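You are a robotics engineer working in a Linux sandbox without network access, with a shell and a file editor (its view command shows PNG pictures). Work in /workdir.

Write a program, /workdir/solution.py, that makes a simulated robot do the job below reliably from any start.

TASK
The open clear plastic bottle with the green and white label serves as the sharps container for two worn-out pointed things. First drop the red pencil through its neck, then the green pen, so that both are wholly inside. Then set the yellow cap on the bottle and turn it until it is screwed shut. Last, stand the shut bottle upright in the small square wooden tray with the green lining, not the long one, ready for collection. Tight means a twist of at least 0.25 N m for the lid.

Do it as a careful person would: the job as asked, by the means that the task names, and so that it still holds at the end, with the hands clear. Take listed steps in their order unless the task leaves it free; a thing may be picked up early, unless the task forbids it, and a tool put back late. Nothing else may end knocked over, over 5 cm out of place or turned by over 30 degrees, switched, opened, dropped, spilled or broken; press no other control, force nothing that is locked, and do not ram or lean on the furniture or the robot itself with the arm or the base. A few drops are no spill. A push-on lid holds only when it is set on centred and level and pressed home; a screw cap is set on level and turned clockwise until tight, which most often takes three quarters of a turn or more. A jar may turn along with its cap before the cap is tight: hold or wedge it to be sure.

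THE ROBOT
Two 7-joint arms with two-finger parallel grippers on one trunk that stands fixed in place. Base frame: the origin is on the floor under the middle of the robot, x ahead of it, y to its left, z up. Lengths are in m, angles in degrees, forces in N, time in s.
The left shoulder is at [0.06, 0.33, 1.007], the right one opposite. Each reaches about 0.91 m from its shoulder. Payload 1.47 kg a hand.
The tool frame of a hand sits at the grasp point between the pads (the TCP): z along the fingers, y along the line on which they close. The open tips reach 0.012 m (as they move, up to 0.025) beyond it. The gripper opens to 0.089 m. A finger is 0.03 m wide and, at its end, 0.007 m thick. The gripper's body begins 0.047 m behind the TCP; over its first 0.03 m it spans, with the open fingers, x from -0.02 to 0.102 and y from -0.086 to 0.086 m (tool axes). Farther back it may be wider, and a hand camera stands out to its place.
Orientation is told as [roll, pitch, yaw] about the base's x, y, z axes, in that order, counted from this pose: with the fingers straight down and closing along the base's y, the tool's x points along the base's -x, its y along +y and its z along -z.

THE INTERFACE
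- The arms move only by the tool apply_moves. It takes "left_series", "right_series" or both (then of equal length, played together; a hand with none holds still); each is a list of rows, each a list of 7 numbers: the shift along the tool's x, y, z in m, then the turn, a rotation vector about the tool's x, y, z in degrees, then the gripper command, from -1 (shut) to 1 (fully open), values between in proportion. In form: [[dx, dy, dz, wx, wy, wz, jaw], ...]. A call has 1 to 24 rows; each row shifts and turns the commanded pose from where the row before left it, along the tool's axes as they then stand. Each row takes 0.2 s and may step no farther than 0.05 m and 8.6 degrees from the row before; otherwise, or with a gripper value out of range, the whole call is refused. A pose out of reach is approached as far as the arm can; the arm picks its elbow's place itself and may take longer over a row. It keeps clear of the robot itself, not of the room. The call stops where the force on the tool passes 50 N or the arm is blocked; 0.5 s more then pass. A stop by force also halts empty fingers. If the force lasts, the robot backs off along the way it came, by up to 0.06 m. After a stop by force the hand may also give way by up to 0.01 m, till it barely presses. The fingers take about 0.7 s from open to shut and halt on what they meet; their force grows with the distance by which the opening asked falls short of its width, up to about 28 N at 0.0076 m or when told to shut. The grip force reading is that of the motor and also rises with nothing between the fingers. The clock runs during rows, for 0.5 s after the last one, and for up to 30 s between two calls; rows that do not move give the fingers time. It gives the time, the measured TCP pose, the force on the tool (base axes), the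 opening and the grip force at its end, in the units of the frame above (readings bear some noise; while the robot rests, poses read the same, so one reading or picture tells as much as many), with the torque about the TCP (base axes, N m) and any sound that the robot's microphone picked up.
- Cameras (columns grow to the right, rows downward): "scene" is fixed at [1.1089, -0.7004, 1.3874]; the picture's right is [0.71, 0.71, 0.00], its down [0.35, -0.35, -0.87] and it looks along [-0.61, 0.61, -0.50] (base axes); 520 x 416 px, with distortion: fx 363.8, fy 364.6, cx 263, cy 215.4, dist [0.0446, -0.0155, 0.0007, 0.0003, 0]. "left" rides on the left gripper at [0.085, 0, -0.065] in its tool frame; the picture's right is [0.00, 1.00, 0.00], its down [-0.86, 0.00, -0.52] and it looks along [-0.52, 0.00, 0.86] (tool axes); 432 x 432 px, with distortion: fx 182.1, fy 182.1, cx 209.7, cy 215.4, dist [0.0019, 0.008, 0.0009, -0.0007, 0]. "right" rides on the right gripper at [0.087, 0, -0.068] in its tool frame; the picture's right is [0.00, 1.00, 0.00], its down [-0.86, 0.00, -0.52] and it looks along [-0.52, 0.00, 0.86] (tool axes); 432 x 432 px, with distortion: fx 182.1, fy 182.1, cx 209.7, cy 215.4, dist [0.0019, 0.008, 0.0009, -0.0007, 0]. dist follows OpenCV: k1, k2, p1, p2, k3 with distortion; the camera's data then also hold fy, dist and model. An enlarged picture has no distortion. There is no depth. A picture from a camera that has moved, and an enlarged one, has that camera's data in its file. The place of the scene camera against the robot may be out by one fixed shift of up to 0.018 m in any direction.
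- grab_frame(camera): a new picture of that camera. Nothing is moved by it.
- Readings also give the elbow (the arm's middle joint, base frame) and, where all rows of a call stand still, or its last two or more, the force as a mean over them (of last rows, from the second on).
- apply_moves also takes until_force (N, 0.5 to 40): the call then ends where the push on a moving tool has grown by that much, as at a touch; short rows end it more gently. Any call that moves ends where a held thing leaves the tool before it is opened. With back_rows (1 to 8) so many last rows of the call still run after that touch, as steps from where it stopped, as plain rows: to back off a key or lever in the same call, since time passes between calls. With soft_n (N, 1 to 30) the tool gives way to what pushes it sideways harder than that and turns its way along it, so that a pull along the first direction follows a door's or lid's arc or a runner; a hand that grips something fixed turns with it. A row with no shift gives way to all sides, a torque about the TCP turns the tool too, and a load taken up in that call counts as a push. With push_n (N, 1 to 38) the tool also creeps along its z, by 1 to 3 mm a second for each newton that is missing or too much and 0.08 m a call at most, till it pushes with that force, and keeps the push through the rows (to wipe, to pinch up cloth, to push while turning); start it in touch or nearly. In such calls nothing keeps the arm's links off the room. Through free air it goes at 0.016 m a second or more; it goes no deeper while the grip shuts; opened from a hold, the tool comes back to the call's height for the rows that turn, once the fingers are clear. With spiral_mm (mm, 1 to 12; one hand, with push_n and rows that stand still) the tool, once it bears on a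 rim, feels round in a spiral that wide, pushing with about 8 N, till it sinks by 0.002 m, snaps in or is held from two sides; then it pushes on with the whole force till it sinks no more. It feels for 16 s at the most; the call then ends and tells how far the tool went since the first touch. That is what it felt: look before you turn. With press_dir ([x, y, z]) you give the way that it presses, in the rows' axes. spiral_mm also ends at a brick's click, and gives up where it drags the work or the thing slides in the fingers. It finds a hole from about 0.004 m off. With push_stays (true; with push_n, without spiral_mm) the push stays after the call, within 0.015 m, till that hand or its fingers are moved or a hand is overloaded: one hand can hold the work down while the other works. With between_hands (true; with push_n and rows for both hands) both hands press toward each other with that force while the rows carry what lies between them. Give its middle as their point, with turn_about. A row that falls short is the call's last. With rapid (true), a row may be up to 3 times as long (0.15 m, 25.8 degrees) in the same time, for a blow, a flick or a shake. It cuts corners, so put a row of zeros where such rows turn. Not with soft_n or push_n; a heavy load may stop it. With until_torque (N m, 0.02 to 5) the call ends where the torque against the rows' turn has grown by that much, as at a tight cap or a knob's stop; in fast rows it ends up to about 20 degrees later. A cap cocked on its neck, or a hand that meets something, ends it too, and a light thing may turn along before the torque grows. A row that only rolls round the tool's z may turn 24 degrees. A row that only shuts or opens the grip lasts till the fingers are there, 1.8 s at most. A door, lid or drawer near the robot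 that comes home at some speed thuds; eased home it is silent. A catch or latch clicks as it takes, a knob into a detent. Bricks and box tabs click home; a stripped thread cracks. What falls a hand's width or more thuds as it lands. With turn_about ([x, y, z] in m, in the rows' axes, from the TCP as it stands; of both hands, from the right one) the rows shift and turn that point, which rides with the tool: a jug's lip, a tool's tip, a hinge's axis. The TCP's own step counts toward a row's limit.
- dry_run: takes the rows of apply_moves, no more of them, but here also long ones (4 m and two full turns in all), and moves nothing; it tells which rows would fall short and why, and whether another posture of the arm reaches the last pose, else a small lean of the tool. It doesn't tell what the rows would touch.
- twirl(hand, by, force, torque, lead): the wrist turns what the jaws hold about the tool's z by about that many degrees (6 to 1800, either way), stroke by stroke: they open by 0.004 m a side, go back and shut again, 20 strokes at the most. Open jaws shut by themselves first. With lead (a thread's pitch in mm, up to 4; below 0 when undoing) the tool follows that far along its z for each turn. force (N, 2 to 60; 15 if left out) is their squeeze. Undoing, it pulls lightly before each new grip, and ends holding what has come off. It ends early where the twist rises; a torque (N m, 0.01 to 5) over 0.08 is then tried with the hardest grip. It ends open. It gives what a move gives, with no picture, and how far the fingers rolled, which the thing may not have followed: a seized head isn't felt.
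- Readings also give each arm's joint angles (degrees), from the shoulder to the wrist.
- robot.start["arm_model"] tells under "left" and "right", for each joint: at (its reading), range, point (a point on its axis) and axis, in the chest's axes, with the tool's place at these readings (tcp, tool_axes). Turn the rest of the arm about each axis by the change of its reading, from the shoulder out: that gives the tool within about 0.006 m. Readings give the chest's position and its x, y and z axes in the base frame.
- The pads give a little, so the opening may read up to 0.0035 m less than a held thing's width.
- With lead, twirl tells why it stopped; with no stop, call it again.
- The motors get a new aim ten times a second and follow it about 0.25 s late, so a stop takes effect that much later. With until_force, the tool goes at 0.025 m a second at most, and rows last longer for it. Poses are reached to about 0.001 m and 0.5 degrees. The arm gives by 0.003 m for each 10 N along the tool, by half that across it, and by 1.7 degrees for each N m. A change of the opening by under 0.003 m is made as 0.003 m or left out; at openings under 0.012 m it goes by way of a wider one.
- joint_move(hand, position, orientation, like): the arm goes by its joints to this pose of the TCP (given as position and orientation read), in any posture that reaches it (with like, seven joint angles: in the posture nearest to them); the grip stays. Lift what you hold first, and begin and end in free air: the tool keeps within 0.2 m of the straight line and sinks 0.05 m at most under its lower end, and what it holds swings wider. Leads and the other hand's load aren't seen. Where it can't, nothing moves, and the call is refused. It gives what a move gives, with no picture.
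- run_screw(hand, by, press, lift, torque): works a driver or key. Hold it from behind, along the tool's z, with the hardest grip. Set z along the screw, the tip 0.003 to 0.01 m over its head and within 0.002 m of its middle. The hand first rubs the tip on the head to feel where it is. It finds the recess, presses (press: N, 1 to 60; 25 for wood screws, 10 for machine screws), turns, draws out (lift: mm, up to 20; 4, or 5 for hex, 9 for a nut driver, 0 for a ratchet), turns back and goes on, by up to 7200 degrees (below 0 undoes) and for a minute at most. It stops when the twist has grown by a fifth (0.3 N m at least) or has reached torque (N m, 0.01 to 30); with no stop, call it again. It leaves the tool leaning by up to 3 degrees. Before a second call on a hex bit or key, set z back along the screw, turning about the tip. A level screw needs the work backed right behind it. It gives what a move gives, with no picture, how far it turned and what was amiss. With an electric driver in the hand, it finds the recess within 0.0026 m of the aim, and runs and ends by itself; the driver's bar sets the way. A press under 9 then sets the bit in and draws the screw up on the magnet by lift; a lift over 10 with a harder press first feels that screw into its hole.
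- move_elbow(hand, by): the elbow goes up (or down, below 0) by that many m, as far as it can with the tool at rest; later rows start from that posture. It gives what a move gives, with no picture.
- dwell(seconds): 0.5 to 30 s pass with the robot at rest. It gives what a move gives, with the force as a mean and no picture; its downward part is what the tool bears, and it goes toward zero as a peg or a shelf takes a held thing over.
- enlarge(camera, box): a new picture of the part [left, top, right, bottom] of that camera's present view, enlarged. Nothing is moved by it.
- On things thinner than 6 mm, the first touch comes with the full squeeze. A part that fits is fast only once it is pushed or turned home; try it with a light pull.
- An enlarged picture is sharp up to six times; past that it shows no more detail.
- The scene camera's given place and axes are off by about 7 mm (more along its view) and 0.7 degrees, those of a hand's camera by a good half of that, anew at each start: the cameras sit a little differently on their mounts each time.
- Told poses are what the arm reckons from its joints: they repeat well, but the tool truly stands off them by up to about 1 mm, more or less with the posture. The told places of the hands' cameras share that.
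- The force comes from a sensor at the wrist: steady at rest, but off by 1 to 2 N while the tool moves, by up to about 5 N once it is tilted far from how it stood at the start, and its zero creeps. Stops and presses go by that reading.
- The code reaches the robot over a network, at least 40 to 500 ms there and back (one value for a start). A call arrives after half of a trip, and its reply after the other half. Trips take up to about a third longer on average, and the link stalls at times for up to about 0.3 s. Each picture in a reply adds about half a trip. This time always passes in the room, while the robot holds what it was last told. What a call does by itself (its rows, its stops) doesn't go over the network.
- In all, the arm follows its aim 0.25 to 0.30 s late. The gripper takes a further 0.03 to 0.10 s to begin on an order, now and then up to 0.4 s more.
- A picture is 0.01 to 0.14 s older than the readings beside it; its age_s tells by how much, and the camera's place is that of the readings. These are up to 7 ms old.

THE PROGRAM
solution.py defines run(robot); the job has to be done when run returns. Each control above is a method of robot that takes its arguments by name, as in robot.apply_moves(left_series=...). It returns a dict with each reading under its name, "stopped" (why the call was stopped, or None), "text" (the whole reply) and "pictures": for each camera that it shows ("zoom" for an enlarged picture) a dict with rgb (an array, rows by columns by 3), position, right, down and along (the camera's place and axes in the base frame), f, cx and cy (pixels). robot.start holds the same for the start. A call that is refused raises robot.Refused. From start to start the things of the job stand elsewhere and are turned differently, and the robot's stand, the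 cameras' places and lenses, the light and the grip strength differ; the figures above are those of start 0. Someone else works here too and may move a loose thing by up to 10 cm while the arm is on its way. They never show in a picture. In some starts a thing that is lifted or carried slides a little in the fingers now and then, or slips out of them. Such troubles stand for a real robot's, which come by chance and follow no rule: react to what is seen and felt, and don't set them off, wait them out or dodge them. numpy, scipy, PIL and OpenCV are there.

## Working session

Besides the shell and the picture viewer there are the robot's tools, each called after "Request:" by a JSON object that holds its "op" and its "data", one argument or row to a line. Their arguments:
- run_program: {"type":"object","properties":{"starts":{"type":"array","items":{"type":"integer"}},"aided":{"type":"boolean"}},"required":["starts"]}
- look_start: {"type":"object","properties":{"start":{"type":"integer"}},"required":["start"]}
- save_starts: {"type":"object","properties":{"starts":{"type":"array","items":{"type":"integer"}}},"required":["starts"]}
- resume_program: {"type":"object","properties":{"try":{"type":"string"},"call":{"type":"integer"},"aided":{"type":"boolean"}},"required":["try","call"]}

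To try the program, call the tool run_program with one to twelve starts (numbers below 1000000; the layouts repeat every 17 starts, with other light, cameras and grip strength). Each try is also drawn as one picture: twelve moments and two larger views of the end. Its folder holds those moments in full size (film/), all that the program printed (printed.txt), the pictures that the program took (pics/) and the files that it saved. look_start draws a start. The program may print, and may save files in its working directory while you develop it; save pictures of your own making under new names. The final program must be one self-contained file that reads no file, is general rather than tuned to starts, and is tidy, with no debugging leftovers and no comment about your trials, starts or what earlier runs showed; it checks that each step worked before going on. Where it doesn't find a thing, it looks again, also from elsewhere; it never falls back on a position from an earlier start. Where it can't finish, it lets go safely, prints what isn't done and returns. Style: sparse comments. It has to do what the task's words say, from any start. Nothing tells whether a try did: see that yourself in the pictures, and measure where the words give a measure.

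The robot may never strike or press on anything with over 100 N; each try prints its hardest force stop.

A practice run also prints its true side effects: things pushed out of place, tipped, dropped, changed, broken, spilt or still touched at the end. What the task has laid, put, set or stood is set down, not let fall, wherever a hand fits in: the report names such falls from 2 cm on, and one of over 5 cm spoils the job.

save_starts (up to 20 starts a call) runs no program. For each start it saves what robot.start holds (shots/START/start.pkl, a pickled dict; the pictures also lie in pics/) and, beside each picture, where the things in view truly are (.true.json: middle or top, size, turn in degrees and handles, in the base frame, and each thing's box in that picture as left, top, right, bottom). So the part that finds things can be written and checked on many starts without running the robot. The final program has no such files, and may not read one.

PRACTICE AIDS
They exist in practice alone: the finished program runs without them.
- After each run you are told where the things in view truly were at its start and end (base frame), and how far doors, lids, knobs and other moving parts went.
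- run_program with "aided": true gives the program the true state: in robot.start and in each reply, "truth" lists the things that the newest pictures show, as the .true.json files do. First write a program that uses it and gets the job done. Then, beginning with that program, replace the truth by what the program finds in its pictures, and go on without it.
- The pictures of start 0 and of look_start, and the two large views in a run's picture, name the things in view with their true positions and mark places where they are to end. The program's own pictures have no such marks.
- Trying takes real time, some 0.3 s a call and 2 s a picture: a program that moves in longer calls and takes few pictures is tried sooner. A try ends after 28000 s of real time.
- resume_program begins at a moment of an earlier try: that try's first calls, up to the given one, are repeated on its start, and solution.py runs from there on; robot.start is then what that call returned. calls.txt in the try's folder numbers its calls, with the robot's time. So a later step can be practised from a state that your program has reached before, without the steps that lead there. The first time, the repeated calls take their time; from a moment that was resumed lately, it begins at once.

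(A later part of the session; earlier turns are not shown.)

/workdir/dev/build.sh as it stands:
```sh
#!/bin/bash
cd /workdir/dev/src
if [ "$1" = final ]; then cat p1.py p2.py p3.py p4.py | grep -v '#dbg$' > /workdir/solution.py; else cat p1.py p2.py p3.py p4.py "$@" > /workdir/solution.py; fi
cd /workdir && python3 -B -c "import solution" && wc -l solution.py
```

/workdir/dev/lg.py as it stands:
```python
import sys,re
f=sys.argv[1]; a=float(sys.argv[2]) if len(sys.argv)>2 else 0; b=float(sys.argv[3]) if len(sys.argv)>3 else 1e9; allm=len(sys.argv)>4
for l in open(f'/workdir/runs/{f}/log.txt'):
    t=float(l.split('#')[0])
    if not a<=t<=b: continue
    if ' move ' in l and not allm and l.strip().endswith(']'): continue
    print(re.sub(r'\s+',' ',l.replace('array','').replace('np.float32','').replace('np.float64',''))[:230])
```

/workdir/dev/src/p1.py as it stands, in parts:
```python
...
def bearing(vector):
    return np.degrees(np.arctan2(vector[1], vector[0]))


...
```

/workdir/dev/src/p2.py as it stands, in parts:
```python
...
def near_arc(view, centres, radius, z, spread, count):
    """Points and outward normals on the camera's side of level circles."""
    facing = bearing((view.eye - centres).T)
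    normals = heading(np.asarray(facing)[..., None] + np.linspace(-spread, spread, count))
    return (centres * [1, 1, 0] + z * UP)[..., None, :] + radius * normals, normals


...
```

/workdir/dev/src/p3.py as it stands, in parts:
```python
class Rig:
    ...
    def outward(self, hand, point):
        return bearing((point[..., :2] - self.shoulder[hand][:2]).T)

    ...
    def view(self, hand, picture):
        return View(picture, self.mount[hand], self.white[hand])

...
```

```bash
cd /workdir && sed -n 330,700p dev/src/p4.py
```

```text
        self.check_grip(hand, stick.name)
        origin, axes = rig.position(hand), rig.axes(hand)
        middle = origin + axes @ (tip - sum(stick.band) / 2 * way)
        view = rig.look(OTHER[hand], 0.6 * middle + 0.4 * self.bottle, 0.125)
        plane = np.array([axes @ way, axes @ np.cross(way, [0, 1, 0])])
        for score, middle, along in bands(view, stick, middle, plane, [(-0.15, 0.15), (-0.06, 0.06)], range(-40, 41, 2)):
            note('held', round(float(score), 2), view.share, axes.T @ (middle + sum(stick.band) / 2 * along - origin), axes.T @ along)  #dbg
            return (find_ring([view], around(self.bottle, 0.01)),
                    axes.T @ (middle + sum(stick.band) / 2 * along - origin), axes.T @ along)
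        raise Trouble(f'the {stick.name} was not seen in the fingers')

    def insert(self, stick):
        """Feeds the stick into the neck, watched by the other hand, and lets it go."""
        rig = self.rig
        hand = self.pick_stick(stick)
        tip, way = np.array([STICK_GRIP, 0, PINCH_HEIGHT - stick.radius]), np.array([1.0, 0, 0])

        def over_mouth(height, back=0.0):
            toward = self.approach(hand, self.bottle)
            q = pose(self.bottle, rig.unwound(hand, self.bottle, toward), 90 - bearing(way[::2]), toward)
            q[:3] = at(self.bottle, MOUTH + height) - back * heading(toward) - tool_axes(q) @ tip
            return q

        self.raise_stick(hand, over_mouth(0.04, 0.06))
        for _ in range(3):
            ring, tip, way = self.sight_stick(hand, stick, tip, way)
            note('ring', ring, self.bottle)  #dbg
            if ring is not None and apart(ring, self.bottle) < 0.006:
                break
            self.sight_ring(OTHER[hand], self.beside_neck(OTHER[hand]))
            self.travel(hand, at_height(over_mouth(0, 0.06), max(over_mouth(0.04)[2], LEVEL_TRAVEL)))
        else:
            raise Trouble('the bottle would not stay in one place')
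        if tip[0] < 0.06 or way[0] < 0.9:
            raise Trouble(f'the {stick.name} sits badly in the fingers')
        self.aimed_by[stick] = hand
        self.travel(hand, over_mouth(0.03, 0.04), over_mouth(0.025), over_mouth(0.01), over_mouth(0.01))
        short = self.lower(hand, over_mouth(-min(0.05, tip[0] - 0.035)), 2.5)
        ring, tip, way = self.sight_stick(hand, stick, tip, way)
        point, along = rig.position(hand) + rig.axes(hand) @ tip, rig.axes(hand) @ way
        through = point + along * (MOUTH - point[2]) / along[2]
        note('inserted', short, ring, self.bottle, point, through)  #dbg
        if ring is None or point[2] > MOUTH - 0.015 or apart(through, ring) > 0.011:
            rig.move(hand, over_mouth(0.03), step=0.01)
            raise Trouble(f'the {stick.name} did not enter the neck')
        del self.taken_from[hand]
        rig.grip(hand, 0.04)
        self.travel(hand, *self.way_out(hand), rig.pose(hand) + [0, 0, 0.1, 0, 0, 0])

    def sticks_out(self, hand, stick):
        view = self.rig.look(hand, at(self.bottle, MOUTH), 0.1)
        across = np.linspace(-0.012, 0.012, 25)[:, None] * heading(bearing(self.bottle - view.eye) + 90)
        above = at(self.bottle, MOUTH + 0.004) + np.linspace(0, 0.012, 6)[:, None, None] * UP
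        shown = view.sample(view.colour[stick.colour], above + across).mean(0)
        note('after', shown.max(), np.median(shown))  #dbg
        return shown.max() - max(np.median(shown), 0) > 0.15

    def drop_in(self, stick):
        # A stick that was lost over the mouth and lies nowhere on the table has fallen in.
        if stick in self.aimed_by and self.survey(self.stick_finder(stick)) is None:
            watcher = OTHER[self.aimed_by[stick]]
            self.park(OTHER[watcher])
            self.sight_ring(watcher, self.beside_neck(watcher))
        else:
            self.aimed_by.pop(stick, None)
            self.insert(stick)
        if self.sticks_out(OTHER[self.aimed_by[stick]], stick):
            raise Trouble(f'the {stick.name} sticks out of the neck')

    # The cap

    def hold_bottle(self, hand):
        """Grips the bottle's body from the side while the other hand watches it."""
        rig, watcher = self.rig, OTHER[hand]

        def beside(back, z=TABLE + 0.115):
            toward = self.approach(hand, self.bottle)
            return pose(at(self.bottle - back * heading(toward), z), rig.unwound(hand, self.bottle, toward), 70, toward)

        rig.set_gap(hand, FULL_GAP)
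        self.travel(hand, *self.way_out(hand), beside(0.13, LEVEL_TRAVEL))
        self.check_bottle(watcher, self.beside_neck(watcher), 0.02)
        for back in (0.13, 0.07):
            self.travel(hand, beside(back))
            self.check_bottle(watcher, self.beside_neck(watcher), 0.008)
        self.travel(hand, beside(0.008), step=0.015)
        rig.move(hand, beside(0.008), beside(0.008))
        rig.grip(hand, 0.054)
        note('hold', rig.gap(hand), rig.state[hand + '_wrist_force'])  #dbg
        self.check_grip(hand, 'bottle')

    def cap_yaws(self, hand, cap):
        """The yaws at which both fingers find bare table beside the cap, each with its margin."""
        grid, bare = bare_reach(self.views, around(cap, 0.09))
        yaws = self.rig.outward(hand, cap) + np.arange(60, 331, 10)
        spots = cap + 0.037 * heading(yaws[:, None] + [-90, 90])
        margins = np.minimum(ndimage.map_coordinates(bare, ((spots - grid[0, 0]) / 0.0025).T[:2], order=1).min(0), 0.018)
        return [(yaw, margin) for yaw, margin in zip(yaws, margins) if margin > margins.max() - 0.005]

    def cap_yaw(self, hand, cap):
        """The yaw that keeps the hand clear of the bottle and leaves the wrist a long stroke."""
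        held = holder_outline(self.bottle, self.approach(OTHER[hand], self.bottle))
        out = self.rig.outward(hand, self.bottle)
        note('cap yaws', [(round(y), round(m * 1e3), round(1e3 * room(hand_outline(cap, y, 0.05), held))) for y, m in self.cap_yaws(hand, cap)])  #dbg
        return max((min(room(hand_outline(cap, yaw, 0.05), held), 0.03) + margin - abs(yaw - out - 300) / 30000, yaw)
                   for yaw, margin in self.cap_yaws(hand, cap) if 20 < yaw - out < 340)[1]

    def pick_cap(self, hand, cap, yaw):
        """Grips the cap; gives the middle of its lower edge, from the TCP."""
        rig = self.rig
        self.travel(hand, *self.way_out(hand), pose(at(cap, TRAVEL), yaw))
        for height in (0.16, 0.07):
            held = holder_outline(self.bottle, self.approach(OTHER[hand], self.bottle))
            if room(hand_outline(cap, yaw, 0.05), held) < -0.003:
                raise Trouble('the cap lies too near the bottle')
            q = pose(at(cap, TABLE + height), yaw)
            self.travel(hand, q, q)
            before, cap = cap, self.find_near(hand, 'cap', find_cap, cap, CAP_RADIUS + 0.008)[1]
            if apart(cap, before) > 0.02:
                raise Trouble('the cap has been moved')
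        self.take(hand, 'cap', pose(at(cap, TABLE + 0.0275), yaw))
        guess = at(rig.position(hand), TABLE)
        view = rig.look(hand, guess + 0.006 * UP, 0.028)
        found = fit_round(view, guess, CAP_RADIUS, TABLE, spread=70)
        note('held cap', found is not None and rig.axes(hand).T @ (found - rig.position(hand)), view.share, view.swell, rig.axes(hand).T @ (cap - rig.position(hand)))  #dbg
        if found is None:
            raise Trouble('the cap sits badly in the fingers')
        return found - rig.position(hand)

    def cap_depth(self, hand):
        """How far the held cap's lower edge is below the mouth."""
        return MOUTH - self.rig.position(hand)[2] + self.taken_from[hand][2] - TABLE

    def seat_cap(self, hand, offset):
        rig = self.rig
        q = pose(at(self.bottle, MOUTH + 0.008) - offset, rig.pose(hand)[3])
        above = raised(q, 0.015)
        self.travel(hand, at_height(rig.pose(hand), above[2]), above, q, q, step=0.048)
        self.lower(hand, raised(q, -0.019), step=0.002)
        note('seated', self.cap_depth(hand), rig.position(hand) - q[:3], rig.state[hand + '_wrist_force'])  #dbg
        self.check_grip(hand, 'cap')
        if self.cap_depth(hand) < 0.0052:
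            self.turn_cap(hand, 0, 3, push_n=8, spiral_mm=3)
            note('spiral', self.cap_depth(hand), rig.position(hand) - q[:3], rig.state['stopped'])  #dbg
        if self.cap_depth(hand) < 0.0045:
            raise Trouble('the cap did not go over the neck')

    def turn_cap(self, hand, degrees, rows, **options):
        reply = self.rig.call('apply_moves', **{hand + '_series': [[0, 0, 0, 0, 0, degrees, -1]] * rows}, **options)
        self.rig.rewind(hand, None, True)
        note('turn', np.round(self.rig.pose(hand), 4), round(self.cap_depth(hand), 4), self.rig.state[hand + '_wrist_force'], self.rig.state[hand + '_ft_torque'], self.rig.gap(hand), (reply['stopped'] or '')[:60])  #dbg
        self.check_grip(hand, 'cap')
        return reply['stopped']

    def stroke(self, hand):
        """How far the wrist can still turn the cap; where it has run out, it takes the cap anew."""
        rig = self.rig
        out = rig.outward(hand, self.bottle)
        if rig.pose(hand)[3] < out + 22:
            rig.grip(hand, 0.045)
            rig.roll(hand, out + 255)
            rig.grip(hand, 0.0)
            self.check_grip(hand, 'cap')
        return rig.pose(hand)[3] - out - 15

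    def tighten(self, hand):
        """Runs the cap down till it gets stiff, then goes on in small steps and reads the twist at rest."""
        rig = self.rig
        idle, seated = rig.state[hand + '_ft_torque'][2], rig.pose(hand)
        for _ in range(8):
            if not self.turn_cap(hand, 5, int(min(self.stroke(hand) / 5, 24)), push_n=4, until_torque=0.1):
                continue
            twists = []
            while len(twists) < 14 and (len(twists) < 3 or twists[-1] > 0.08):
                self.stroke(hand)
                self.turn_cap(hand, 3, 1)
                twists.append(rig.state[hand + '_ft_torque'][2] - idle)
                if twists[-1] > 0.15 and rig.position(hand)[2] > seated[2] - 0.0012:
                    rig.roll(hand, seated[3])
                    raise Trouble('the cap sits askew on the neck')
                # A twist that grows no more means that the bottle turns along.
                if twists[-1] > TIGHT or len(twists) > 6 and min(twists[-3:]) > TIGHT_ENOUGH:
                    return
        if rig.position(hand)[2] < seated[2] - 0.0012:
            del self.taken_from[hand]
        raise Trouble('the cap would not get tight')

    def screw_cap_on(self):
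        rig = self.rig
        cap = self.find('cap', lambda views: find_cap(views, WORK_AREA))
        self.make_room(lambda places: self.suits_capping(places, cap))
        hand = rig.nearer(cap)
        self.park(hand)
        self.hold_bottle(OTHER[hand])
        yaw = self.cap_yaw(hand, cap)
        rig.set_gap(hand, 0.05)
        # Neck and cap are measured at the same yaw, so that what is amiss with the camera cancels out.
        self.travel(hand, pose(at(self.bottle, TRAVEL + 0.03), yaw))
        self.sight_ring(hand, lambda bottle: pose(at(bottle, MOUTH + 0.04), yaw))
        self.seat_cap(hand, self.pick_cap(hand, cap, yaw))
        self.tighten(hand)
        del self.taken_from[hand]
        rig.grip(hand, 0.055)
        rig.move(hand, *self.way_out(hand))
        rig.grip(OTHER[hand], FULL_GAP)
        self.park(OTHER[hand])

    # The tray

    def stand_in_tray(self):
        rig = self.rig
        if self.tray is not None:
            self.survey()
            if apart(self.bottle, self.tray) < 0.015 and find_tray(self.views, WORK_AREA) is None:
                return
        tray = self.find('tray', lambda views: find_tray(views, WORK_AREA))
        hand = self.bottle_hand(tray)
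        q = at_height(drawn_back(self.neck_grasp(hand, tray, tray), 0.05), TRAVEL)
        self.travel(hand, *self.way_out(hand), q, q)
        self.tray = self.find_near(hand, 'tray', find_tray, tray, 0.06)[1]
        self.move_bottle(hand, self.tray)
        if find_tray([rig.look(hand, self.tray, 0.2)], around(self.tray, 0.15)) is not None:
            raise Trouble('the tray has been moved')
        self.park(hand)

    def run(self):
        steps = [('drop the pencil in', lambda: self.drop_in(PENCIL)), ('drop the pen in', lambda: self.drop_in(PEN)),
                 ('screw the cap on', self.screw_cap_on), ('stand the bottle in the tray', self.stand_in_tray)]
        for done, (name, step) in enumerate(steps):
            for _ in range(ATTEMPTS):
                try:
                    step()
                    note('DONE', name)  #dbg
                    break
                except (Trouble, self.rig.robot.Refused) as trouble:
                    print(f'Could not {name}: {trouble}.')
                    note('TROUBLE', name, trouble)  #dbg
                    self.let_go()
                    self.views = []
            else:
                print('Not done:', ', '.join(name for name, _ in steps[done:]) + '.')
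                return


def run(robot):
    Job(robot).run()
```

```bash
cd /workdir && python3 - <<'E'
import re
p='dev/src/p1.py'; s=open(p).read()
s=s.replace("return np.degrees(np.arctan2(vector[1], vector[0]))","return np.degrees(np.arctan2(vector[..., 1], vector[..., 0]))")
open(p,'w').write(s)
p='dev/src/p2.py'; s=open(p).read()
s=s.replace("facing = bearing((view.eye - centres).T)","facing = bearing(view.eye - centres)")
open(p,'w').write(s)
p='dev/src/p3.py'; s=open(p).read()
s=s.replace("return bearing((point[..., :2] - self.shoulder[hand][:2]).T)","return bearing(point[..., :2] - self.shoulder[hand][:2])")
open(p,'w').write(s)
E
grep -n "bearing(" dev/src/p*.py | cut -c1-170; dev/build.sh
```

```text
dev/src/p1.py:51:def bearing(vector):
dev/src/p2.py:81:    facing = bearing(view.eye - centres)
dev/src/p3.py:41:        lean = np.degrees(np.arccos(np.clip(-axes[2, 2], -1, 1))) * heading(bearing(axes[:, 2]))[:2]
dev/src/p3.py:42:        yaw = bearing(swing(lean).T @ -axes[:, 0])
dev/src/p3.py:46:        return bearing(point[..., :2] - self.shoulder[hand][:2])
dev/src/p4.py:48:            q = np.r_[q[:3] - (0.12 - apart(q, self.bottle)) * heading(bearing(q[4:])), q[3:]]
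dev/src/p4.py:286:        q = pose(point, rig.unwound(hand, point, bearing(way) + 180, margin=6))
dev/src/p4.py:310:            turned = q[3] + wrap(bearing(way) + 180 - q[3]) - rig.outward(hand, q)
dev/src/p4.py:349:            q = pose(self.bottle, rig.unwound(hand, self.bottle, toward), 90 - bearing(way[::2]), toward)
dev/src/p4.py:381:        across = np.linspace(-0.012, 0.012, 25)[:, None] * heading(bearing(self.bottle - view.eye) + 90)
1137 solution.py
```

Request:
{"op": "run_program", "data": {
  "starts": [24,28,35,29]
}}

```text
start 24: the program ran to its end; ended at 241 s after 134 calls; force stops 0; side effects: none; picture: runs/012_start24/film.png
truly, at the start (base frame, m): pencil middle [0.65, -0.119, 0.754], turned 100.0 degrees; water bottle middle [0.524, 0.022, 0.856], turned -62.0 degrees; pen middle [0.573, -0.432, 0.755], turned -51.0 degrees; weighing tray top [0.581, 0.299, 0.755], turned 8.0 degrees
truly, at the end (base frame, m): pencil middle [0.58, 0.296, 0.845], turned -3.0 degrees; water bottle middle [0.583, 0.297, 0.861], turned -63.0 degrees; pen middle [0.591, 0.296, 0.828], turned 119.0 degrees; weighing tray top [0.581, 0.299, 0.755], turned 8.0 degrees; lid middle [0.583, 0.297, 0.965], turned 13.0 degrees; weighing tray middle [0.581, 0.299, 0.758], turned 8.0 degrees
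truly, parts that move: clock rocker turns from -6 (shut) to 6 (open) degrees: -6 at the start, -6 to -6 on the way, -6 at the end; clock start button slides from 0 (shut) to 3 (open) mm: -0 at the start, -0 to -0 on the way, -0 at the end; clock minutes button slides from 0 (shut) to 3 (open) mm: -0 at the start, -0 to -0 on the way, -0 at the end; clock reset button slides from 0 (shut) to 3 (open) mm: -0 at the start, -0 to -0 on the way, -0 at the end; clock power switch slides from 0 (shut) to 14 (open) mm: 14 at the start, 14 to 14 on the way, 14 at the end; battery lid turns from 0 (shut) to 88 (open) degrees: -0 at the start, -0 to -0 on the way, -0 at the end; battery lid catch slides from 0 (shut) to 9 (open) mm: 0 at the start, 0 to 0 on the way, 0 at the end; ink pad lid turns from 0 (shut) to 130 (open) degrees: -0 at the start, -0 to -0 on the way, -0 at the end
Could not drop the pencil in: stopped in row 5 (right hand): the held thing left the tool.

start 28: the program ran to its end; ended at 303 s after 175 calls; force stops 0; side effects: none; picture: runs/012_start28/film.png
truly, at the start (base frame, m): pencil middle [0.634, -0.031, 0.754], turned 91.0 degrees; water bottle middle [0.563, -0.049, 0.856], turned 59.0 degrees; pen middle [0.658, -0.509, 0.755], turned 14.0 degrees; weighing tray top [0.639, 0.199, 0.755], turned 94.0 degrees
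truly, at the end (base frame, m): pencil middle [0.637, 0.194, 0.845], turned -23.0 degrees; water bottle middle [0.643, 0.196, 0.861], turned 58.0 degrees; pen middle [0.645, 0.198, 0.827], turned -62.0 degrees; weighing tray top [0.639, 0.199, 0.755], turned 94.0 degrees; lid middle [0.643, 0.196, 0.965], turned 10.0 degrees
truly, parts that move: clock rocker turns from -6 (shut) to 6 (open) degrees: -6 at the start, -6 to -6 on the way, -6 at the end; clock minutes button slides from 0 (shut) to 3 (open) mm: -0 at the start, -0 to -0 on the way, -0 at the end; clock start button slides from 0 (shut) to 3 (open) mm: -0 at the start, -0 to -0 on the way, -0 at the end; battery lid turns from 0 (shut) to 88 (open) degrees: -0 at the start, -0 to -0 on the way, -0 at the end; battery lid catch slides from 0 (shut) to 9 (open) mm: 0 at the start, 0 to 0 on the way, 0 at the end; ink pad lid turns from 0 (shut) to 130 (open) degrees: -0 at the start, -0 to -0 on the way, -0 at the end; clock reset button slides from 0 (shut) to 3 (open) mm: -0 at the start, -0 to -0 on the way, -0 at the end; clock power switch slides from 0 (shut) to 14 (open) mm: 14 at the start, 14 to 14 on the way, 14 at the end
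Could not drop the pencil in: stopped in row 7 (right hand): the held thing left the tool.

start 35: the program ran to its end; ended at 178 s after 110 calls; force stops 0; side effects: none; picture: runs/012_start35/film.png
truly, at the start (base frame, m): pencil middle [0.637, 0.022, 0.754], turned -85.0 degrees; water bottle middle [0.522, -0.064, 0.856], turned 29.0 degrees; pen middle [0.456, -0.443, 0.755], turned 57.0 degrees; weighing tray top [0.476, 0.345, 0.755], turned 179.0 degrees
truly, at the end (base frame, m): pencil middle [0.477, 0.35, 0.845], turned -79.0 degrees; water bottle middle [0.479, 0.344, 0.861], turned 29.0 degrees; pen middle [0.487, 0.346, 0.829], turned -133.0 degrees; weighing tray top [0.476, 0.345, 0.755], turned 179.0 degrees; lid middle [0.479, 0.344, 0.965], turned 12.0 degrees; weighing tray middle [0.476, 0.345, 0.758], turned 179.0 degrees
truly, parts that move: clock rocker turns from -6 (shut) to 6 (open) degrees: -6 at the start, -6 to -6 on the way, -6 at the end; clock minutes button slides from 0 (shut) to 3 (open) mm: -0 at the start, -0 to -0 on the way, -0 at the end; clock start button slides from 0 (shut) to 3 (open) mm: -0 at the start, -0 to -0 on the way, -0 at the end; clock reset button slides from 0 (shut) to 3 (open) mm: -0 at the start, -0 to -0 on the way, -0 at the end; clock power switch slides from 0 (shut) to 14 (open) mm: 14 at the start, 14 to 14 on the way, 14 at the end; battery lid turns from 0 (shut) to 88 (open) degrees: -0 at the start, -0 to -0 on the way, -0 at the end; ink pad lid turns from 0 (shut) to 130 (open) degrees: -0 at the start, -0 to -0 on the way, -0 at the end

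start 29: the program ran to its end; ended at 261 s after 139 calls; force stops 0; side effects: none; picture: runs/012_start29/film.png
truly, at the start (base frame, m): pencil middle [0.601, -0.116, 0.754], turned -105.0 degrees; water bottle middle [0.612, 0.02, 0.856], turned -101.0 degrees; pen middle [0.723, -0.114, 0.755], turned 86.0 degrees; weighing tray top [0.705, 0.202, 0.755], turned -175.0 degrees
truly, at the end (base frame, m): pencil middle [0.707, 0.199, 0.845], turned 124.0 degrees; water bottle middle [0.706, 0.203, 0.861], turned -101.0 degrees; pen middle [0.7, 0.205, 0.827], turned 45.0 degrees; weighing tray top [0.705, 0.202, 0.755], turned -175.0 degrees; lid middle [0.706, 0.203, 0.965], turned 7.0 degrees
truly, parts that move: clock minutes button slides from 0 (shut) to 3 (open) mm: -0 at the start, -0 to -0 on the way, -0 at the end; clock start button slides from 0 (shut) to 3 (open) mm: -0 at the start, -0 to -0 on the way, -0 at the end; clock rocker turns from -6 (shut) to 6 (open) degrees: -6 at the start, -6 to -6 on the way, -6 at the end; battery lid turns from 0 (shut) to 88 (open) degrees: -0 at the start, -0 to -0 on the way, -0 at the end; ink pad lid turns from 0 (shut) to 130 (open) degrees: -0 at the start, -0 to -0 on the way, -0 at the end; clock reset button slides from 0 (shut) to 3 (open) mm: -0 at the start, -0 to -0 on the way, -0 at the end; clock power switch slides from 0 (shut) to 14 (open) mm: 14 at the start, 14 to 14 on the way, 14 at the end; battery lid catch slides from 0 (shut) to 9 (open) mm: 0 at the start, 0 to 0 on the way, 0 at the end
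Could not drop the pencil in: the pencil was no longer where it had been seen.
```

```bash
cd /workdir && python3 dev/lg.py 012_start24 0 400 all | cut -c1-260
```

```text
2.3#1 move left [0.6, 0.19, 1.18, 5.0, 1.936, -0.502] rows 8 miss [0.1, 0.3, -0.2, 0.1, 0.0, 0.2] j [39, 28, -44, 49, 21, 106, -170] 
2.3#1 move right [0.6, -0.19, 1.18, 355.0, 1.936, 0.502] rows 8 miss [0.3, -0.4, 0.0, 0.1, -0.2, -0.0] j [33, 26, -33, 49, 15, 106, -168] 
2.3#5 survey [0.5239 0.0179 0.9475] [0.2179 0. ] 
8.4#6 move right [0.42, -0.43, 1.13, 314.461, 0.0, 0.0] rows 8 miss [-1.1, 1.2, -1.3, 0.0, 0.4, 0.2] j [34, -26, -37, 110, -15, 92, -134] 
14.0#7 move left [0.532, 0.037, 1.047, 183.731, 0.215, -0.037] rows 24 miss [0.1, -1.1, 0.8, 0.1, 0.1, -0.0] j [86, 38, -80, 82, 37, 90, 13] 
15.6#8 move left [0.524, 0.018, 1.03, 206.061, 0.0, 0.0] rows 4 miss [-0.0, 0.2, 0.6, -0.5, -0.1, 0.0] j [88, 42, -83, 83, 42, 90, 34] 
15.6#9 near left bottle 0.01 [0.5236 0.0241 0.9475] [0.262] 0.8888888888888888 0.001414388744104933 
20.2#11 move left [0.524, 0.024, 1.03, 26.576, 0.0, 0.0] rows 2 miss [0.1, -0.7, 0.4, 0.2, 0.0, -0.1] j [75, 22, -52, 87, 18, 80, -131] 
20.2#12 near left bottle 0.01 [0.5273 0.0222 0.9475] [0.2233] 0.8444444444444444 0.0012416617006209153 
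23.3#13 move left [0.397, 0.04, 1.102, -8.008, 45.551, -6.408] rows 9 miss [-0.3, 0.4, -0.2, -0.0, 0.2, -0.1] j [85, -34, -25, 137, -61, 58, -100] 
23.3#14 near left bottle 0.01 [0.5247 0.0193 0.9475] [0.3367] 0.8888888888888888 0.0010370100553782709 
23.3#14 calib left [ 0.8 -1.1 3.5] [-0.01 0.37 0.3 ] cost 5.1 [0.5254 0.023 0.9475] [ 0.2 0.1 -0.1 -0.4 -0. -0.2 0.4 -0.1 0.6] 
27.2#15 move right [0.652, -0.128, 1.03, 280.065, 0.0, 0.0] rows 13 miss [0.2, -0.5, 0.3, -0.1, -0.3, 0.0] j [37, 36, -32, 60, 18, 88, -90] 
27.2#15 move left [0.396, 0.22, 1.152, -8.043, 45.735, -6.54] rows 13 miss [-0.1, -0.1, -0.8, 0.1, 0.0, 0.1] j [75, -68, -24, 145, -60, 72, -124] 
28.9#16 move right [0.652, -0.128, 0.906, 280.065, 0.0, 0.0] rows 4 miss [1.0, -0.4, 1.3, -0.1, 0.1, -0.1] j [41, 37, -31, 80, 20, 68, -92] 
28.9#17 stick pencil (([ 0.6368, -0.035 , 0.7538]), ([-0.1729, 0.9849, 0. ])) [(1.0, 1.3), (1.0, -0.71), (0.64, -3.41), (0.64, 0.05)] 
31.0#18 move right [0.651, -0.119, 0.821, 279.958, 0.0, 0.0] rows 3 miss [0.0, 0.0, -0.8, 0.0, 0.0, -0.2] j [40, 43, -28, 85, 22, 58, -93] 
31.0#19 stick pencil (([ 0.6369, -0.0352, 0.7538]), ([-0.1725, 0.985 , 0. ])) [(0.94, 1.33), (0.94, -0.71), (0.61, 0.0), (0.61, 0.0)] 
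32.6#20 move right [0.652, -0.119, 0.796, 279.935, 0.0, 0.0] rows 1 miss [-0.3, -0.3, 0.8, 0.1, 0.2, 0.3] j [41, 45, -28, 86, 24, 55, -94] 
34.4#21 move right [0.652, -0.119, 0.776, 279.935, -0.0, 0.0] rows 5 miss [0.2, 0.7, -1.0, 0.1, 0.0, -0.2] j [40, 47, -27, 86, 24, 53, -94] 
35.7#22 move right [0.652, -0.119, 0.776, 279.935, 0.0, 0.0] rows 2 miss [0.3, -0.1, -0.1, 0.1, -0.4, 0.0] j [40, 47, -27, 85, 25, 54, -94] 
36.9#23 took pencil 0.0072 [ 0.0003 -0. 0.0002 0.0655 -0.4113 0.029 ] [0.5, -0.2, 0.7] 
38.7#24 move right [0.514, -0.059, 1.088, 82.171, 12.26, 89.161] rows 15 miss [136.0, -59.9, -147.4, 154.9, 5.9, -50.3] j [30, 20, -21, 108, 65, 45, -90] stopped in row 5 (right hand): the held thing left the tool; the commanded p
38.7#24 move left [0.395, 0.04, 1.102, -7.829, 45.571, -6.266] rows 15 miss [-1.1, -0.2, 0.2, -0.2, -0.1, -0.1] j [86, -35, -25, 137, -61, 60, -100] stopped in row 5 (right hand): the held thing left the tool; the commanded pose i
38.7#24 TROUBLE drop the pencil in stopped in row 5 (right hand): the held thing left the tool 
42.6#26 move left [0.42, 0.43, 1.13, 48.528, 0.0, 0.0] rows 10 miss [-0.6, 0.2, -0.0, -0.1, -0.1, -0.4] j [70, -46, -51, 106, -34, 104, -112] 
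47.7#28 move right [0.42, -0.43, 1.13, 201.926, 0.0, 0.0] rows 14 miss [-0.0, -0.1, -0.4, -0.3, 0.1, 0.1] j [18, -22, -26, 109, -9, 90, -28] 
52.9#29 move left [0.6, 0.19, 1.18, 5.0, 1.936, -0.502] rows 22 miss [0.6, -0.3, -0.7, 0.1, 0.0, -0.0] j [161, -39, -103, 48, -43, 113, -142] 
52.9#29 move right [0.6, -0.19, 1.18, 355.0, 1.936, 0.502] rows 22 miss [-1.0, 1.6, -0.4, 0.3, -0.2, -0.0] j [26, 25, -18, 50, 8, 105, -164] 
52.9#33 survey [0.5243 0.0227 0.9475] [0.2245 0.154 ] 
59.8#34 move right [0.42, -0.43, 1.13, 314.461, 0.0, 0.0] rows 8 miss [-0.4, -0.2, -0.0, -0.2, 0.1, -0.1] j [22, -23, -29, 109, -11, 91, -139] 
62.3#35 move left [0.394, 0.04, 1.102, -7.791, 45.575, -6.236] rows 8 miss [-0.7, 0.3, -0.6, -0.3, -0.1, 0.1] j [98, -38, -32, 136, -66, 66, -98] 
62.3#36 near left bottle 0.01 [0.5252 0.0222 0.9475] [0.3208] 0.8666666666666667 0.0007703035388798588 
66.3#37 move right [0.65, -0.109, 1.03, 268.824, 0.0, 0.0] rows 13 miss [0.2, -0.8, -0.1, -0.3, -0.2, 0.2] j [30, 35, -16, 59, 9, 87, -72] 
66.3#37 move left [0.393, 0.22, 1.152, -8.131, 45.483, -6.184] rows 13 miss [0.2, 0.6, -0.7, 0.2, 0.0, 0.0] j [84, -72, -26, 144, -65, 81, -121] 
68.7#38 move right [0.65, -0.109, 0.906, 268.824, 0.0, 0.0] rows 4 miss [-0.2, 0.5, 0.8, 0.2, 0.1, 0.1] j [33, 36, -17, 79, 11, 67, -75] 
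68.7#39 stick pencil (([ 0.6512, -0.0224, 0.7538]), ([0.0194, 0.9998, 0. ])) [(1.0, 1.35), (1.0, -0.57), (0.65, -3.51), (0.65, 0.07)] 
70.8#40 move right [0.65, -0.107, 0.821, 268.891, 0.0, 0.0] rows 3 miss [0.8, -0.3, 1.0, 0.1, 0.1, 0.1] j [34, 41, -17, 84, 14, 56, -76] 
70.8#41 stick pencil (([ 0.6518, -0.0227, 0.7538]), ([0.0211, 0.9998, 0. ])) [(1.0, 1.41), (1.0, -0.35), (0.64, -3.58), (0.64, -0.03)] 
72.5#42 move right [0.65, -0.108, 0.796, 268.791, 0.0, 0.0] rows 1 miss [-0.7, -0.6, -0.8, -0.1, -0.0, -0.3] j [33, 43, -16, 85, 14, 54, -76] 
74.1#43 move right [0.65, -0.108, 0.776, 268.791, 0.0, 0.0] rows 4 miss [-0.2, 0.2, -0.5, 0.0, -0.1, -0.3] j [33, 45, -16, 85, 14, 52, -76] 
76.1#44 move right [0.65, -0.108, 0.776, 268.791, 0.0, 0.0] rows 2 miss [-0.4, 0.0, -0.5, 0.0, 0.1, 0.2] j [33, 45, -16, 86, 14, 51, -76] 
77.6#45 took pencil 0.0068 [-0.0003 0. -0.0003 0.0084 0.1042 0.1979] [-0.2, 0.0, 0.0] 
81.2#46 move right [0.514, -0.059, 1.088, 82.118, 12.341, 89.15] rows 14 miss [0.5, -0.5, 0.1, -0.1, 0.2, -0.0] j [3, 0, 2, 130, 99, 80, 49] 
81.2#46 move left [0.394, 0.039, 1.102, -7.882, 45.565, -6.308] rows 14 miss [-0.4, 0.0, 0.2, 0.2, -0.0, -0.1] j [98, -38, -33, 136, -67, 66, -97] 
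81.2#47 held 0.86 0.7592592592592593 [0.1008 0. 0.0227] [0.9999 0. 0.0104] 
81.2#47 ring [0.5246 0.0227 0.9475] [0.5252 0.0222 0.9475] 
83.6#48 move right [0.522, 0.001, 1.074, 82.118, 12.26, 88.561] rows 5 miss [0.5, -0.4, 0.4, 0.1, -0.3, 0.0] j [8, 5, 6, 126, 104, 73, 47] 
87.1#49 move right [0.522, 0.001, 1.014, 82.118, 12.26, 88.561] rows 13 miss [-0.0, 0.1, 0.3, 0.1, -0.3, 0.0] j [8, 12, 6, 127, 106, 75, 39] 
87.1#50 held 0.74 0.7777777777777778 [0.0859 0. 0.0222] [ 1. -0. -0.0005] 
87.1#50 inserted 0.00026784644149113745 [0.5245 0.0225 0.9475] [0.5252 0.0222 0.9475] [0.5249 0.0219 0.9282] [0.525 0.0223 0.963 ] 
89.1#51 ['heard: thud'] 
90.5#52 move right [0.522, 0.001, 1.115, 82.252, 11.978, 88.596] rows 3 miss [0.2, 0.5, -0.1, -0.0, -0.0, -0.1] j [8, 1, 7, 124, 103, 72, 53] 
90.5#53 after 0.063993216 0.016331164 
90.5#53 DONE drop the pencil in 
96.6#54 move right [0.42, -0.43, 1.13, 31.074, 0.0, 0.0] rows 14 miss [-1.4, -0.4, -0.6, -0.2, 0.1, -0.0] j [-16, -19, 0, 110, 0, 89, 133] 
97.8#55 move left [0.394, 0.039, 1.102, -7.882, 45.565, -6.308] rows 2 miss [-0.2, -0.3, 0.3, -0.1, 0.1, 0.2] j [98, -38, -33, 136, -67, 66, -97] 
97.8#56 near left bottle 0.01 [0.5247 0.0222 0.9475] [0.3331] 0.8666666666666667 0.000653781880487099 
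102.3#57 move right [0.567, -0.422, 1.03, 128.307, 0.0, 0.0] rows 16 miss [0.5, 0.1, 0.9, -0.0, 0.0, 0.0] j [-9, 7, -1, 98, 0, 75, 41] 
102.3#57 move left [0.394, 0.219, 1.153, -8.03, 45.692, -6.133] rows 16 miss [0.0, 0.2, -0.7, 0.1, 0.0, 0.1] j [84, -72, -26, 144, -65, 80, -121] 
104.0#58 move right [0.567, -0.422, 0.906, 128.307, 0.0, 0.0] rows 4 miss [0.9, -0.2, -0.1, -0.0, 0.0, 0.0] j [-9, 12, -2, 112, 0, 56, 41] 
104.0#59 stick pen (([ 0.6157, -0.4891, 0.755 ]), ([ 0.6142, -0.7891, -0. ])) [(0.97, -0.62), (0.97, 1.02), (0.42, 0.02), (0.42, -0.2)] 
106.0#60 move right [0.563, -0.422, 0.821, 127.896, 0.0, 0.0] rows 3 miss [-0.4, 0.5, -0.8, -0.1, 0.0, 0.0] j [-9, 19, -2, 118, 1, 43, 41] 
106.0#61 stick pen (([ 0.6142, -0.4885, 0.755 ]), ([ 0.6152, -0.7884, -0. ])) [(0.97, -0.34), (0.97, 1.07), (0.43, -0.08), (0.43, 0.0)] 
107.7#62 move right [0.562, -0.422, 0.796, 127.967, 0.0, 0.0] rows 1 miss [-0.5, -0.7, -0.5, -0.2, 0.0, 0.0] j [-9, 22, -2, 119, 1, 39, 41] 
109.3#63 move right [0.562, -0.422, 0.776, 127.967, 0.0, 0.0] rows 4 miss [0.5, 0.3, 0.1, 0.3, 0.0, 0.0] j [-9, 24, -2, 119, 1, 36, 41] 
110.5#64 move right [0.562, -0.422, 0.776, 127.967, 0.0, 0.0] rows 2 miss [0.7, 0.3, 0.3, -0.2, 0.0, 0.0] j [-8, 24, -2, 119, 1, 36, 41] 
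112.0#65 took pen 0.012 [ 0.0007 0.0004 0.0004 -0.1669 0. 0. ] [0.0, -0.1, 0.4] 
116.2#66 move right [0.514, -0.058, 1.088, 82.156, 12.283, 89.158] rows 13 miss [-1.0, -1.5, 0.1, 0.0, -0.1, 0.0] j [-7, 0, 12, 130, 99, 80, 49] 
116.2#66 move left [0.394, 0.039, 1.102, -7.844, 45.57, -6.278] rows 13 miss [-0.1, 0.2, 0.6, -0.0, -0.3, -0.1] j [98, -38, -33, 136, -66, 66, -97] 
116.2#67 held 0.65 0.6111111111111112 [ 0.0895 -0. 0.0221] [ 1. 0. -0.0002] 
116.2#67 ring [0.5252 0.0224 0.9475] [0.5247 0.0222 0.9475] 
118.6#68 move right [0.522, 0.0, 1.062, 82.156, 12.285, 89.169] rows 5 miss [-0.5, -0.2, -0.3, 0.0, -0.1, -0.0] j [-2, 6, 17, 127, 104, 73, 44] 
122.6#69 move right [0.522, 0.0, 1.002, 82.156, 12.285, 89.169] rows 12 miss [-0.2, 0.9, -0.1, 0.0, -0.1, -0.0] j [-2, 14, 16, 128, 105, 74, 36] 
122.6#70 held 0.58 0.5 [0.0885 0. 0.023 ] [ 0.9998 -0. 0.018 ] 
122.6#70 inserted -6.589440978621575e-05 [0.5236 0.0225 0.9475] [0.5247 0.0222 0.9475] [0.5245 0.024 0.9139] [0.5244 0.0231 0.963 ] 
124.6#71 ['heard: thud'] 
126.2#72 move right [0.52, 0.002, 1.102, 82.2, 12.214, 89.167] rows 4 miss [0.2, -0.6, 0.7, -0.1, 0.2, -0.0] j [-2, 2, 16, 126, 104, 72, 50] 
126.2#73 after -0.0769322 -0.10741075 
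126.2#73 DONE drop the pen in 
129.6#74 move left [0.42, 0.43, 1.13, 48.667, 0.0, 0.0] rows 10 miss [-0.5, 0.4, -0.3, -0.1, 0.3, -0.5] j [77, -53, -51, 106, -41, 108, -106] 
131.1#75 move right [0.507, -0.107, 1.09, 82.156, 9.553, 69.345] rows 3 miss [-0.3, -0.4, -0.7, 0.2, 0.2, 0.1] j [-8, -8, 10, 127, 78, 73, 64] 
134.1#76 move left [0.394, 0.039, 1.102, -7.844, 45.57, -6.278] rows 11 miss [0.2, -0.5, -0.5, 0.1, -0.0, -0.1] j [98, -38, -33, 136, -67, 66, -97] 
134.1#77 near left bottle 0.01 [0.5252 0.0223 0.9475] [0.3361] 0.8666666666666667 0.0007588778148251014 
136.6#78 move right [0.507, -0.106, 0.865, 82.127, 9.589, 69.34] rows 6 miss [-0.7, 0.6, 0.0, -0.1, 0.0, -0.1] j [-6, 18, 10, 132, 88, 64, 32] 
137.8#79 move left [0.394, 0.04, 1.102, -7.873, 45.566, -6.301] rows 2 miss [0.2, -0.1, 0.4, -0.1, 0.1, 0.2] j [98, -38, -33, 136, -67, 66, -97] 
137.8#80 near left bottle 0.01 [0.5253 0.0222 0.9475] [0.3238] 0.8888888888888888 0.0007810630498126899 
139.5#81 move right [0.516, -0.047, 0.865, 82.113, 9.605, 69.338] rows 2 miss [1.0, -0.4, -0.4, 0.0, -0.3, -0.1] j [-2, 21, 14, 128, 93, 58, 33] 
140.7#82 move left [0.395, 0.04, 1.102, -7.887, 45.565, -6.312] rows 2 miss [-0.1, 0.2, -0.9, -0.0, 0.1, 0.3] j [98, -38, -33, 136, -67, 66, -97] 
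140.7#83 near left bottle 0.01 [0.5251 0.0224 0.9475] [0.3251] 0.8888888888888888 0.0006829555632072096 
143.0#84 move right [0.524, 0.014, 0.865, 82.142, 9.57, 69.343] rows 5 miss [-0.2, 0.6, 0.1, -0.0, -0.0, 0.4] j [4, 25, 18, 123, 99, 53, 33] 
144.2#85 move right [0.524, 0.014, 0.865, 82.142, 9.57, 69.343] rows 2 miss [-0.3, 0.4, 0.5, -0.0, -0.1, -0.1] j [4, 25, 18, 123, 99, 52, 34] 
146.4#86 hold 0.0612 [0.1, 0.3, -0.1] 
146.4#86 cap yaws [(44, 16, 25), (54, 16, 24), (64, 14, 25), (74, 14, 29), (84, 14, 36), (94, 14, 45), (104, 13, 56), (114, 14, 68), (124, 16, 65), (134, 16, 62), (144, 16, 62), (214, 12, 76), (224, 16, 74), (234, 16, 74), (244, 1
152.0#87 move left [0.492, 0.027, 1.07, 166.317, 11.426, -1.513] rows 24 miss [0.3, 0.1, 0.5, -0.0, -0.1, -0.2] j [85, 2, -49, 101, -4, 67, 24] 
154.5#88 move left [0.525, 0.022, 1.06, 224.399, 0.0, 0.0] rows 8 miss [-0.1, -0.1, -0.1, 0.0, -0.1, 0.1] j [75, 24, -55, 80, 20, 86, 65] 
155.9#89 move left [0.525, 0.022, 1.003, 224.399, 0.0, 0.0] rows 3 miss [-0.6, -0.5, -0.1, -0.1, 0.0, 0.0] j [78, 25, -56, 90, 21, 76, 64] 
155.9#90 near left bottle 0.01 [0.5268 0.0239 0.9475] [0.3512] 0.8888888888888888 0.0003191731549072826 
158.4#91 move left [0.635, 0.17, 1.03, 224.399, 0.0, 0.0] rows 6 miss [0.1, -1.0, -0.7, -0.3, -0.1, 0.1] j [51, 34, -53, 72, 27, 86, 45] 
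160.0#92 move left [0.635, 0.17, 0.91, 224.399, 0.0, 0.0] rows 4 miss [0.3, 0.1, 0.5, 0.4, 0.3, -0.1] j [54, 38, -52, 89, 31, 68, 42] 
160.0#93 near left cap 0.01 [0.6319 0.1715 0.75 ] [0.5757] 0.9555555555555556 0.000696287936315757 
162.1#94 move left [0.632, 0.171, 0.82, 224.399, 0.0, 0.0] rows 4 miss [-0.6, 0.1, -0.3, -0.1, 0.1, -0.1] j [52, 43, -46, 95, 36, 58, 38] 
162.1#95 near left cap 0.01 [0.6316 0.1708 0.75 ] [0.5224] 1.0 0.0007044981582177447 
163.8#96 move left [0.632, 0.171, 0.798, 224.399, 0.0, 0.0] rows 1 miss [0.8, -0.1, -0.3, -0.1, -0.3, 0.0] j [52, 46, -46, 94, 38, 56, 37] 
165.4#97 move left [0.632, 0.171, 0.778, 224.399, 0.0, 0.0] rows 4 miss [0.3, 0.6, -0.1, -0.1, 0.2, -0.1] j [51, 47, -44, 95, 40, 54, 36] 
166.6#98 move left [0.632, 0.171, 0.778, 224.399, 0.0, 0.0] rows 2 miss [-0.4, -0.6, 0.2, 0.2, -0.1, -0.1] j [51, 48, -44, 95, 40, 54, 36] 
168.1#99 took cap 0.0312 [-0.0004 -0.0006 0.0002 0.2013 -0.0712 -0.0702] [-0.4, 0.0, 0.4] 
168.1#100 held cap [0.0002 0.0003 0.0277] 1.0 0.0005159626018808556 [ 0.0007 -0.0002 0.0277] 
171.6#101 move left [0.526, 0.024, 0.999, 224.6, 0.0, 0.0] rows 11 miss [-1.1, -1.1, 0.7, 0.0, -0.0, -0.1] j [78, 25, -55, 91, 21, 76, 64] 
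173.8#102 move left [0.526, 0.024, 0.98, 224.6, 0.0, 0.0] rows 10 miss [0.5, 0.3, 10.6, 0.0, -0.1, -0.1] j [77, 25, -55, 92, 21, 74, 64] stopped in row 7 (left hand): the force on the tool changed by as much as was asked; the comm
173.8#102 seated 0.00039999999999995595 [ 0.0005 0.0003 -0.0084] [-0.2, -0.1, 1.2] 
180.2#103 turn [ 0.5254 0.0231 0.9838 224.4 0.0714 0.07 ] 0.0069 [1.2, 0.1, 0.4] [-0.06, -0.02, -0.03] 0.0312 stopped in row 3 (left hand): it sank and bears again, or is 
180.2#103 spiral 0.006899999999999906 [-0.0011 -0.0009 -0.0149] stopped in row 3 (left hand): it sank and bears again, or is held from two sides; the commanded pose is now the measured one 
186.3#104 turn [ 0.5251 0.0227 0.9823 104.2 0.2908 0.0736] 0.0084 [-0.6, 0.3, 3.4] [0.07, 0.04, 0.03] 0.0312 
191.9#105 turn [ 0.5249 0.023 0.981 -15.6003 0.2621 -0.177 ] 0.0097 [-1.3, 0.5, 3.9] [0.04, 0.01, 0.02] 0.0312 
199.5#109 turn [ 0.5253 0.0232 0.9787 214.5 0.0566 -0.0824] 0.012 [-1.3, -0.2, 0.8] [0.07, -0.06, -0.14] 0.0316 stopped in row 3 (left hand): the torque grew by the amount 
200.5#110 turn [ 0.5256 0.0233 0.9787 212.6 0.0539 -0.0842] 0.012 [-1.0, -0.8, 0.2] [0.11, -0.1, 0.17] 0.0316 
201.6#111 turn [ 0.5255 0.0231 0.9787 209.2999 0.1361 -0.0383] 0.012 [-0.1, 0.2, 0.1] [-0.01, 0.0, 0.21] 0.0316 
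202.6#112 turn [ 0.5256 0.0232 0.9786 206.6 0.0448 -0.0894] 0.0121 [-0.4, -0.5, 0.2] [0.06, -0.04, 0.27] 0.0316 
203.6#113 turn [ 0.5257 0.0233 0.9786 203.6 0.04 -0.0916] 0.0121 [-0.6, -0.1, -0.1] [-0.04, -0.03, 0.33] 0.0316 
204.7#114 turn [ 0.5257 0.0232 0.9786 200.7 0.0353 -0.0935] 0.0121 [-1.0, -0.1, 0.2] [-0.02, -0.12, 0.37] 0.0316 
207.1#116 move left [0.526, 0.023, 1.03, 199.9, 0.034, -0.094] rows 2 miss [-0.2, -0.2, -0.4, 0.0, 0.0, 0.0] j [65, 19, -38, 87, 12, 78, 46] 
214.4#118 move right [0.42, -0.43, 1.13, 29.959, 0.0, 0.0] rows 21 miss [-0.4, 0.9, -0.5, -0.1, -0.1, 0.2] j [-27, -19, 9, 109, 3, 90, 132] 
214.4#118 DONE screw the cap on 
215.7#119 move right [0.42, -0.43, 1.13, 29.783, 0.0, 0.0] rows 1 miss [0.0, -0.3, -0.5, 0.1, -0.1, 0.2] j [-27, -19, 9, 109, 3, 90, 132] 
218.4#120 move left [0.571, 0.313, 1.03, 146.74, 10.034, -6.581] rows 9 miss [-0.7, 0.8, -0.1, -0.0, 0.1, 0.2] j [47, -2, -47, 111, 5, 60, -36] 
218.4#121 near left tray 0.01 [0.5837 0.3006 0.755 ] [0.5224] 1.0 0.0008299879222435311 
221.8#122 move left [0.514, 0.033, 1.022, 146.74, 10.034, -6.581] rows 9 miss [0.6, -0.1, 0.9, 0.0, -0.0, -0.1] j [58, 4, -26, 107, 2, 57, -2] 
221.8#123 near left bottle 0.01 [0.5251 0.0236 0.9475] [0.3933] 0.9777777777777777 0.001248852222471799 
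223.5#124 move left [0.519, 0.028, 0.983, 146.74, 10.034, -6.581] rows 2 miss [0.2, 0.7, 0.3, 0.0, -0.1, -0.2] j [57, 7, -25, 111, 4, 52, -3] 
225.3#125 move left [0.522, 0.025, 0.963, 146.74, 10.034, -6.581] rows 5 miss [0.4, -0.1, -0.4, 0.0, -0.0, -0.1] j [57, 9, -24, 112, 5, 49, -3] 
226.5#126 move left [0.522, 0.025, 0.963, 146.74, 10.034, -6.581] rows 2 miss [0.4, -0.2, -0.5, -0.0, 0.1, 0.3] j [57, 9, -24, 112, 4, 49, -3] 
228.5#127 took neck 0.0308 [-0.0002 0.0002 -0.0005 0.0015 0.1328 0.3847] [0.6, 0.2, 0.4] 
232.3#128 move left [0.581, 0.302, 0.995, 146.74, 10.034, -6.581] rows 15 miss [-0.1, 0.1, -0.2, -0.2, 0.0, -0.2] j [37, 2, -37, 114, 10, 55, -38] 
234.9#129 move left [0.581, 0.302, 0.963, 146.74, 10.034, -6.581] rows 8 miss [0.1, -0.5, 4.9, -0.3, -0.1, -0.3] j [36, 4, -36, 116, 11, 51, -40] stopped in row 8 (left hand): the force on the tool changed by as much as was asked;
234.9#129 set down -5.036161174109665e-05 0.0308 [ 0.0001 -0.0005 -0.0001 -0.2614 -0.0555 -0.2652] [0.6, 0.1, 0.6] 
237.8#131 move left [0.569, 0.31, 1.032, 146.74, 10.034, -6.581] rows 3 miss [0.2, 0.2, 0.3, 0.3, 0.1, 0.4] j [36, -3, -36, 112, 5, 60, -35] 
237.8#132 near left bottle 0.01 [0.5818 0.2992 0.9475] [0.4143] 0.9111111111111111 0.0019607524926219914 
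240.8#134 move left [0.42, 0.43, 1.13, 164.735, 0.0, -0.0] rows 6 miss [-0.6, -0.3, -1.7, -0.1, 0.2, -0.3] j [26, -24, -32, 110, -12, 91, -19] 
240.8#134 DONE stand the bottle in the tray 
```

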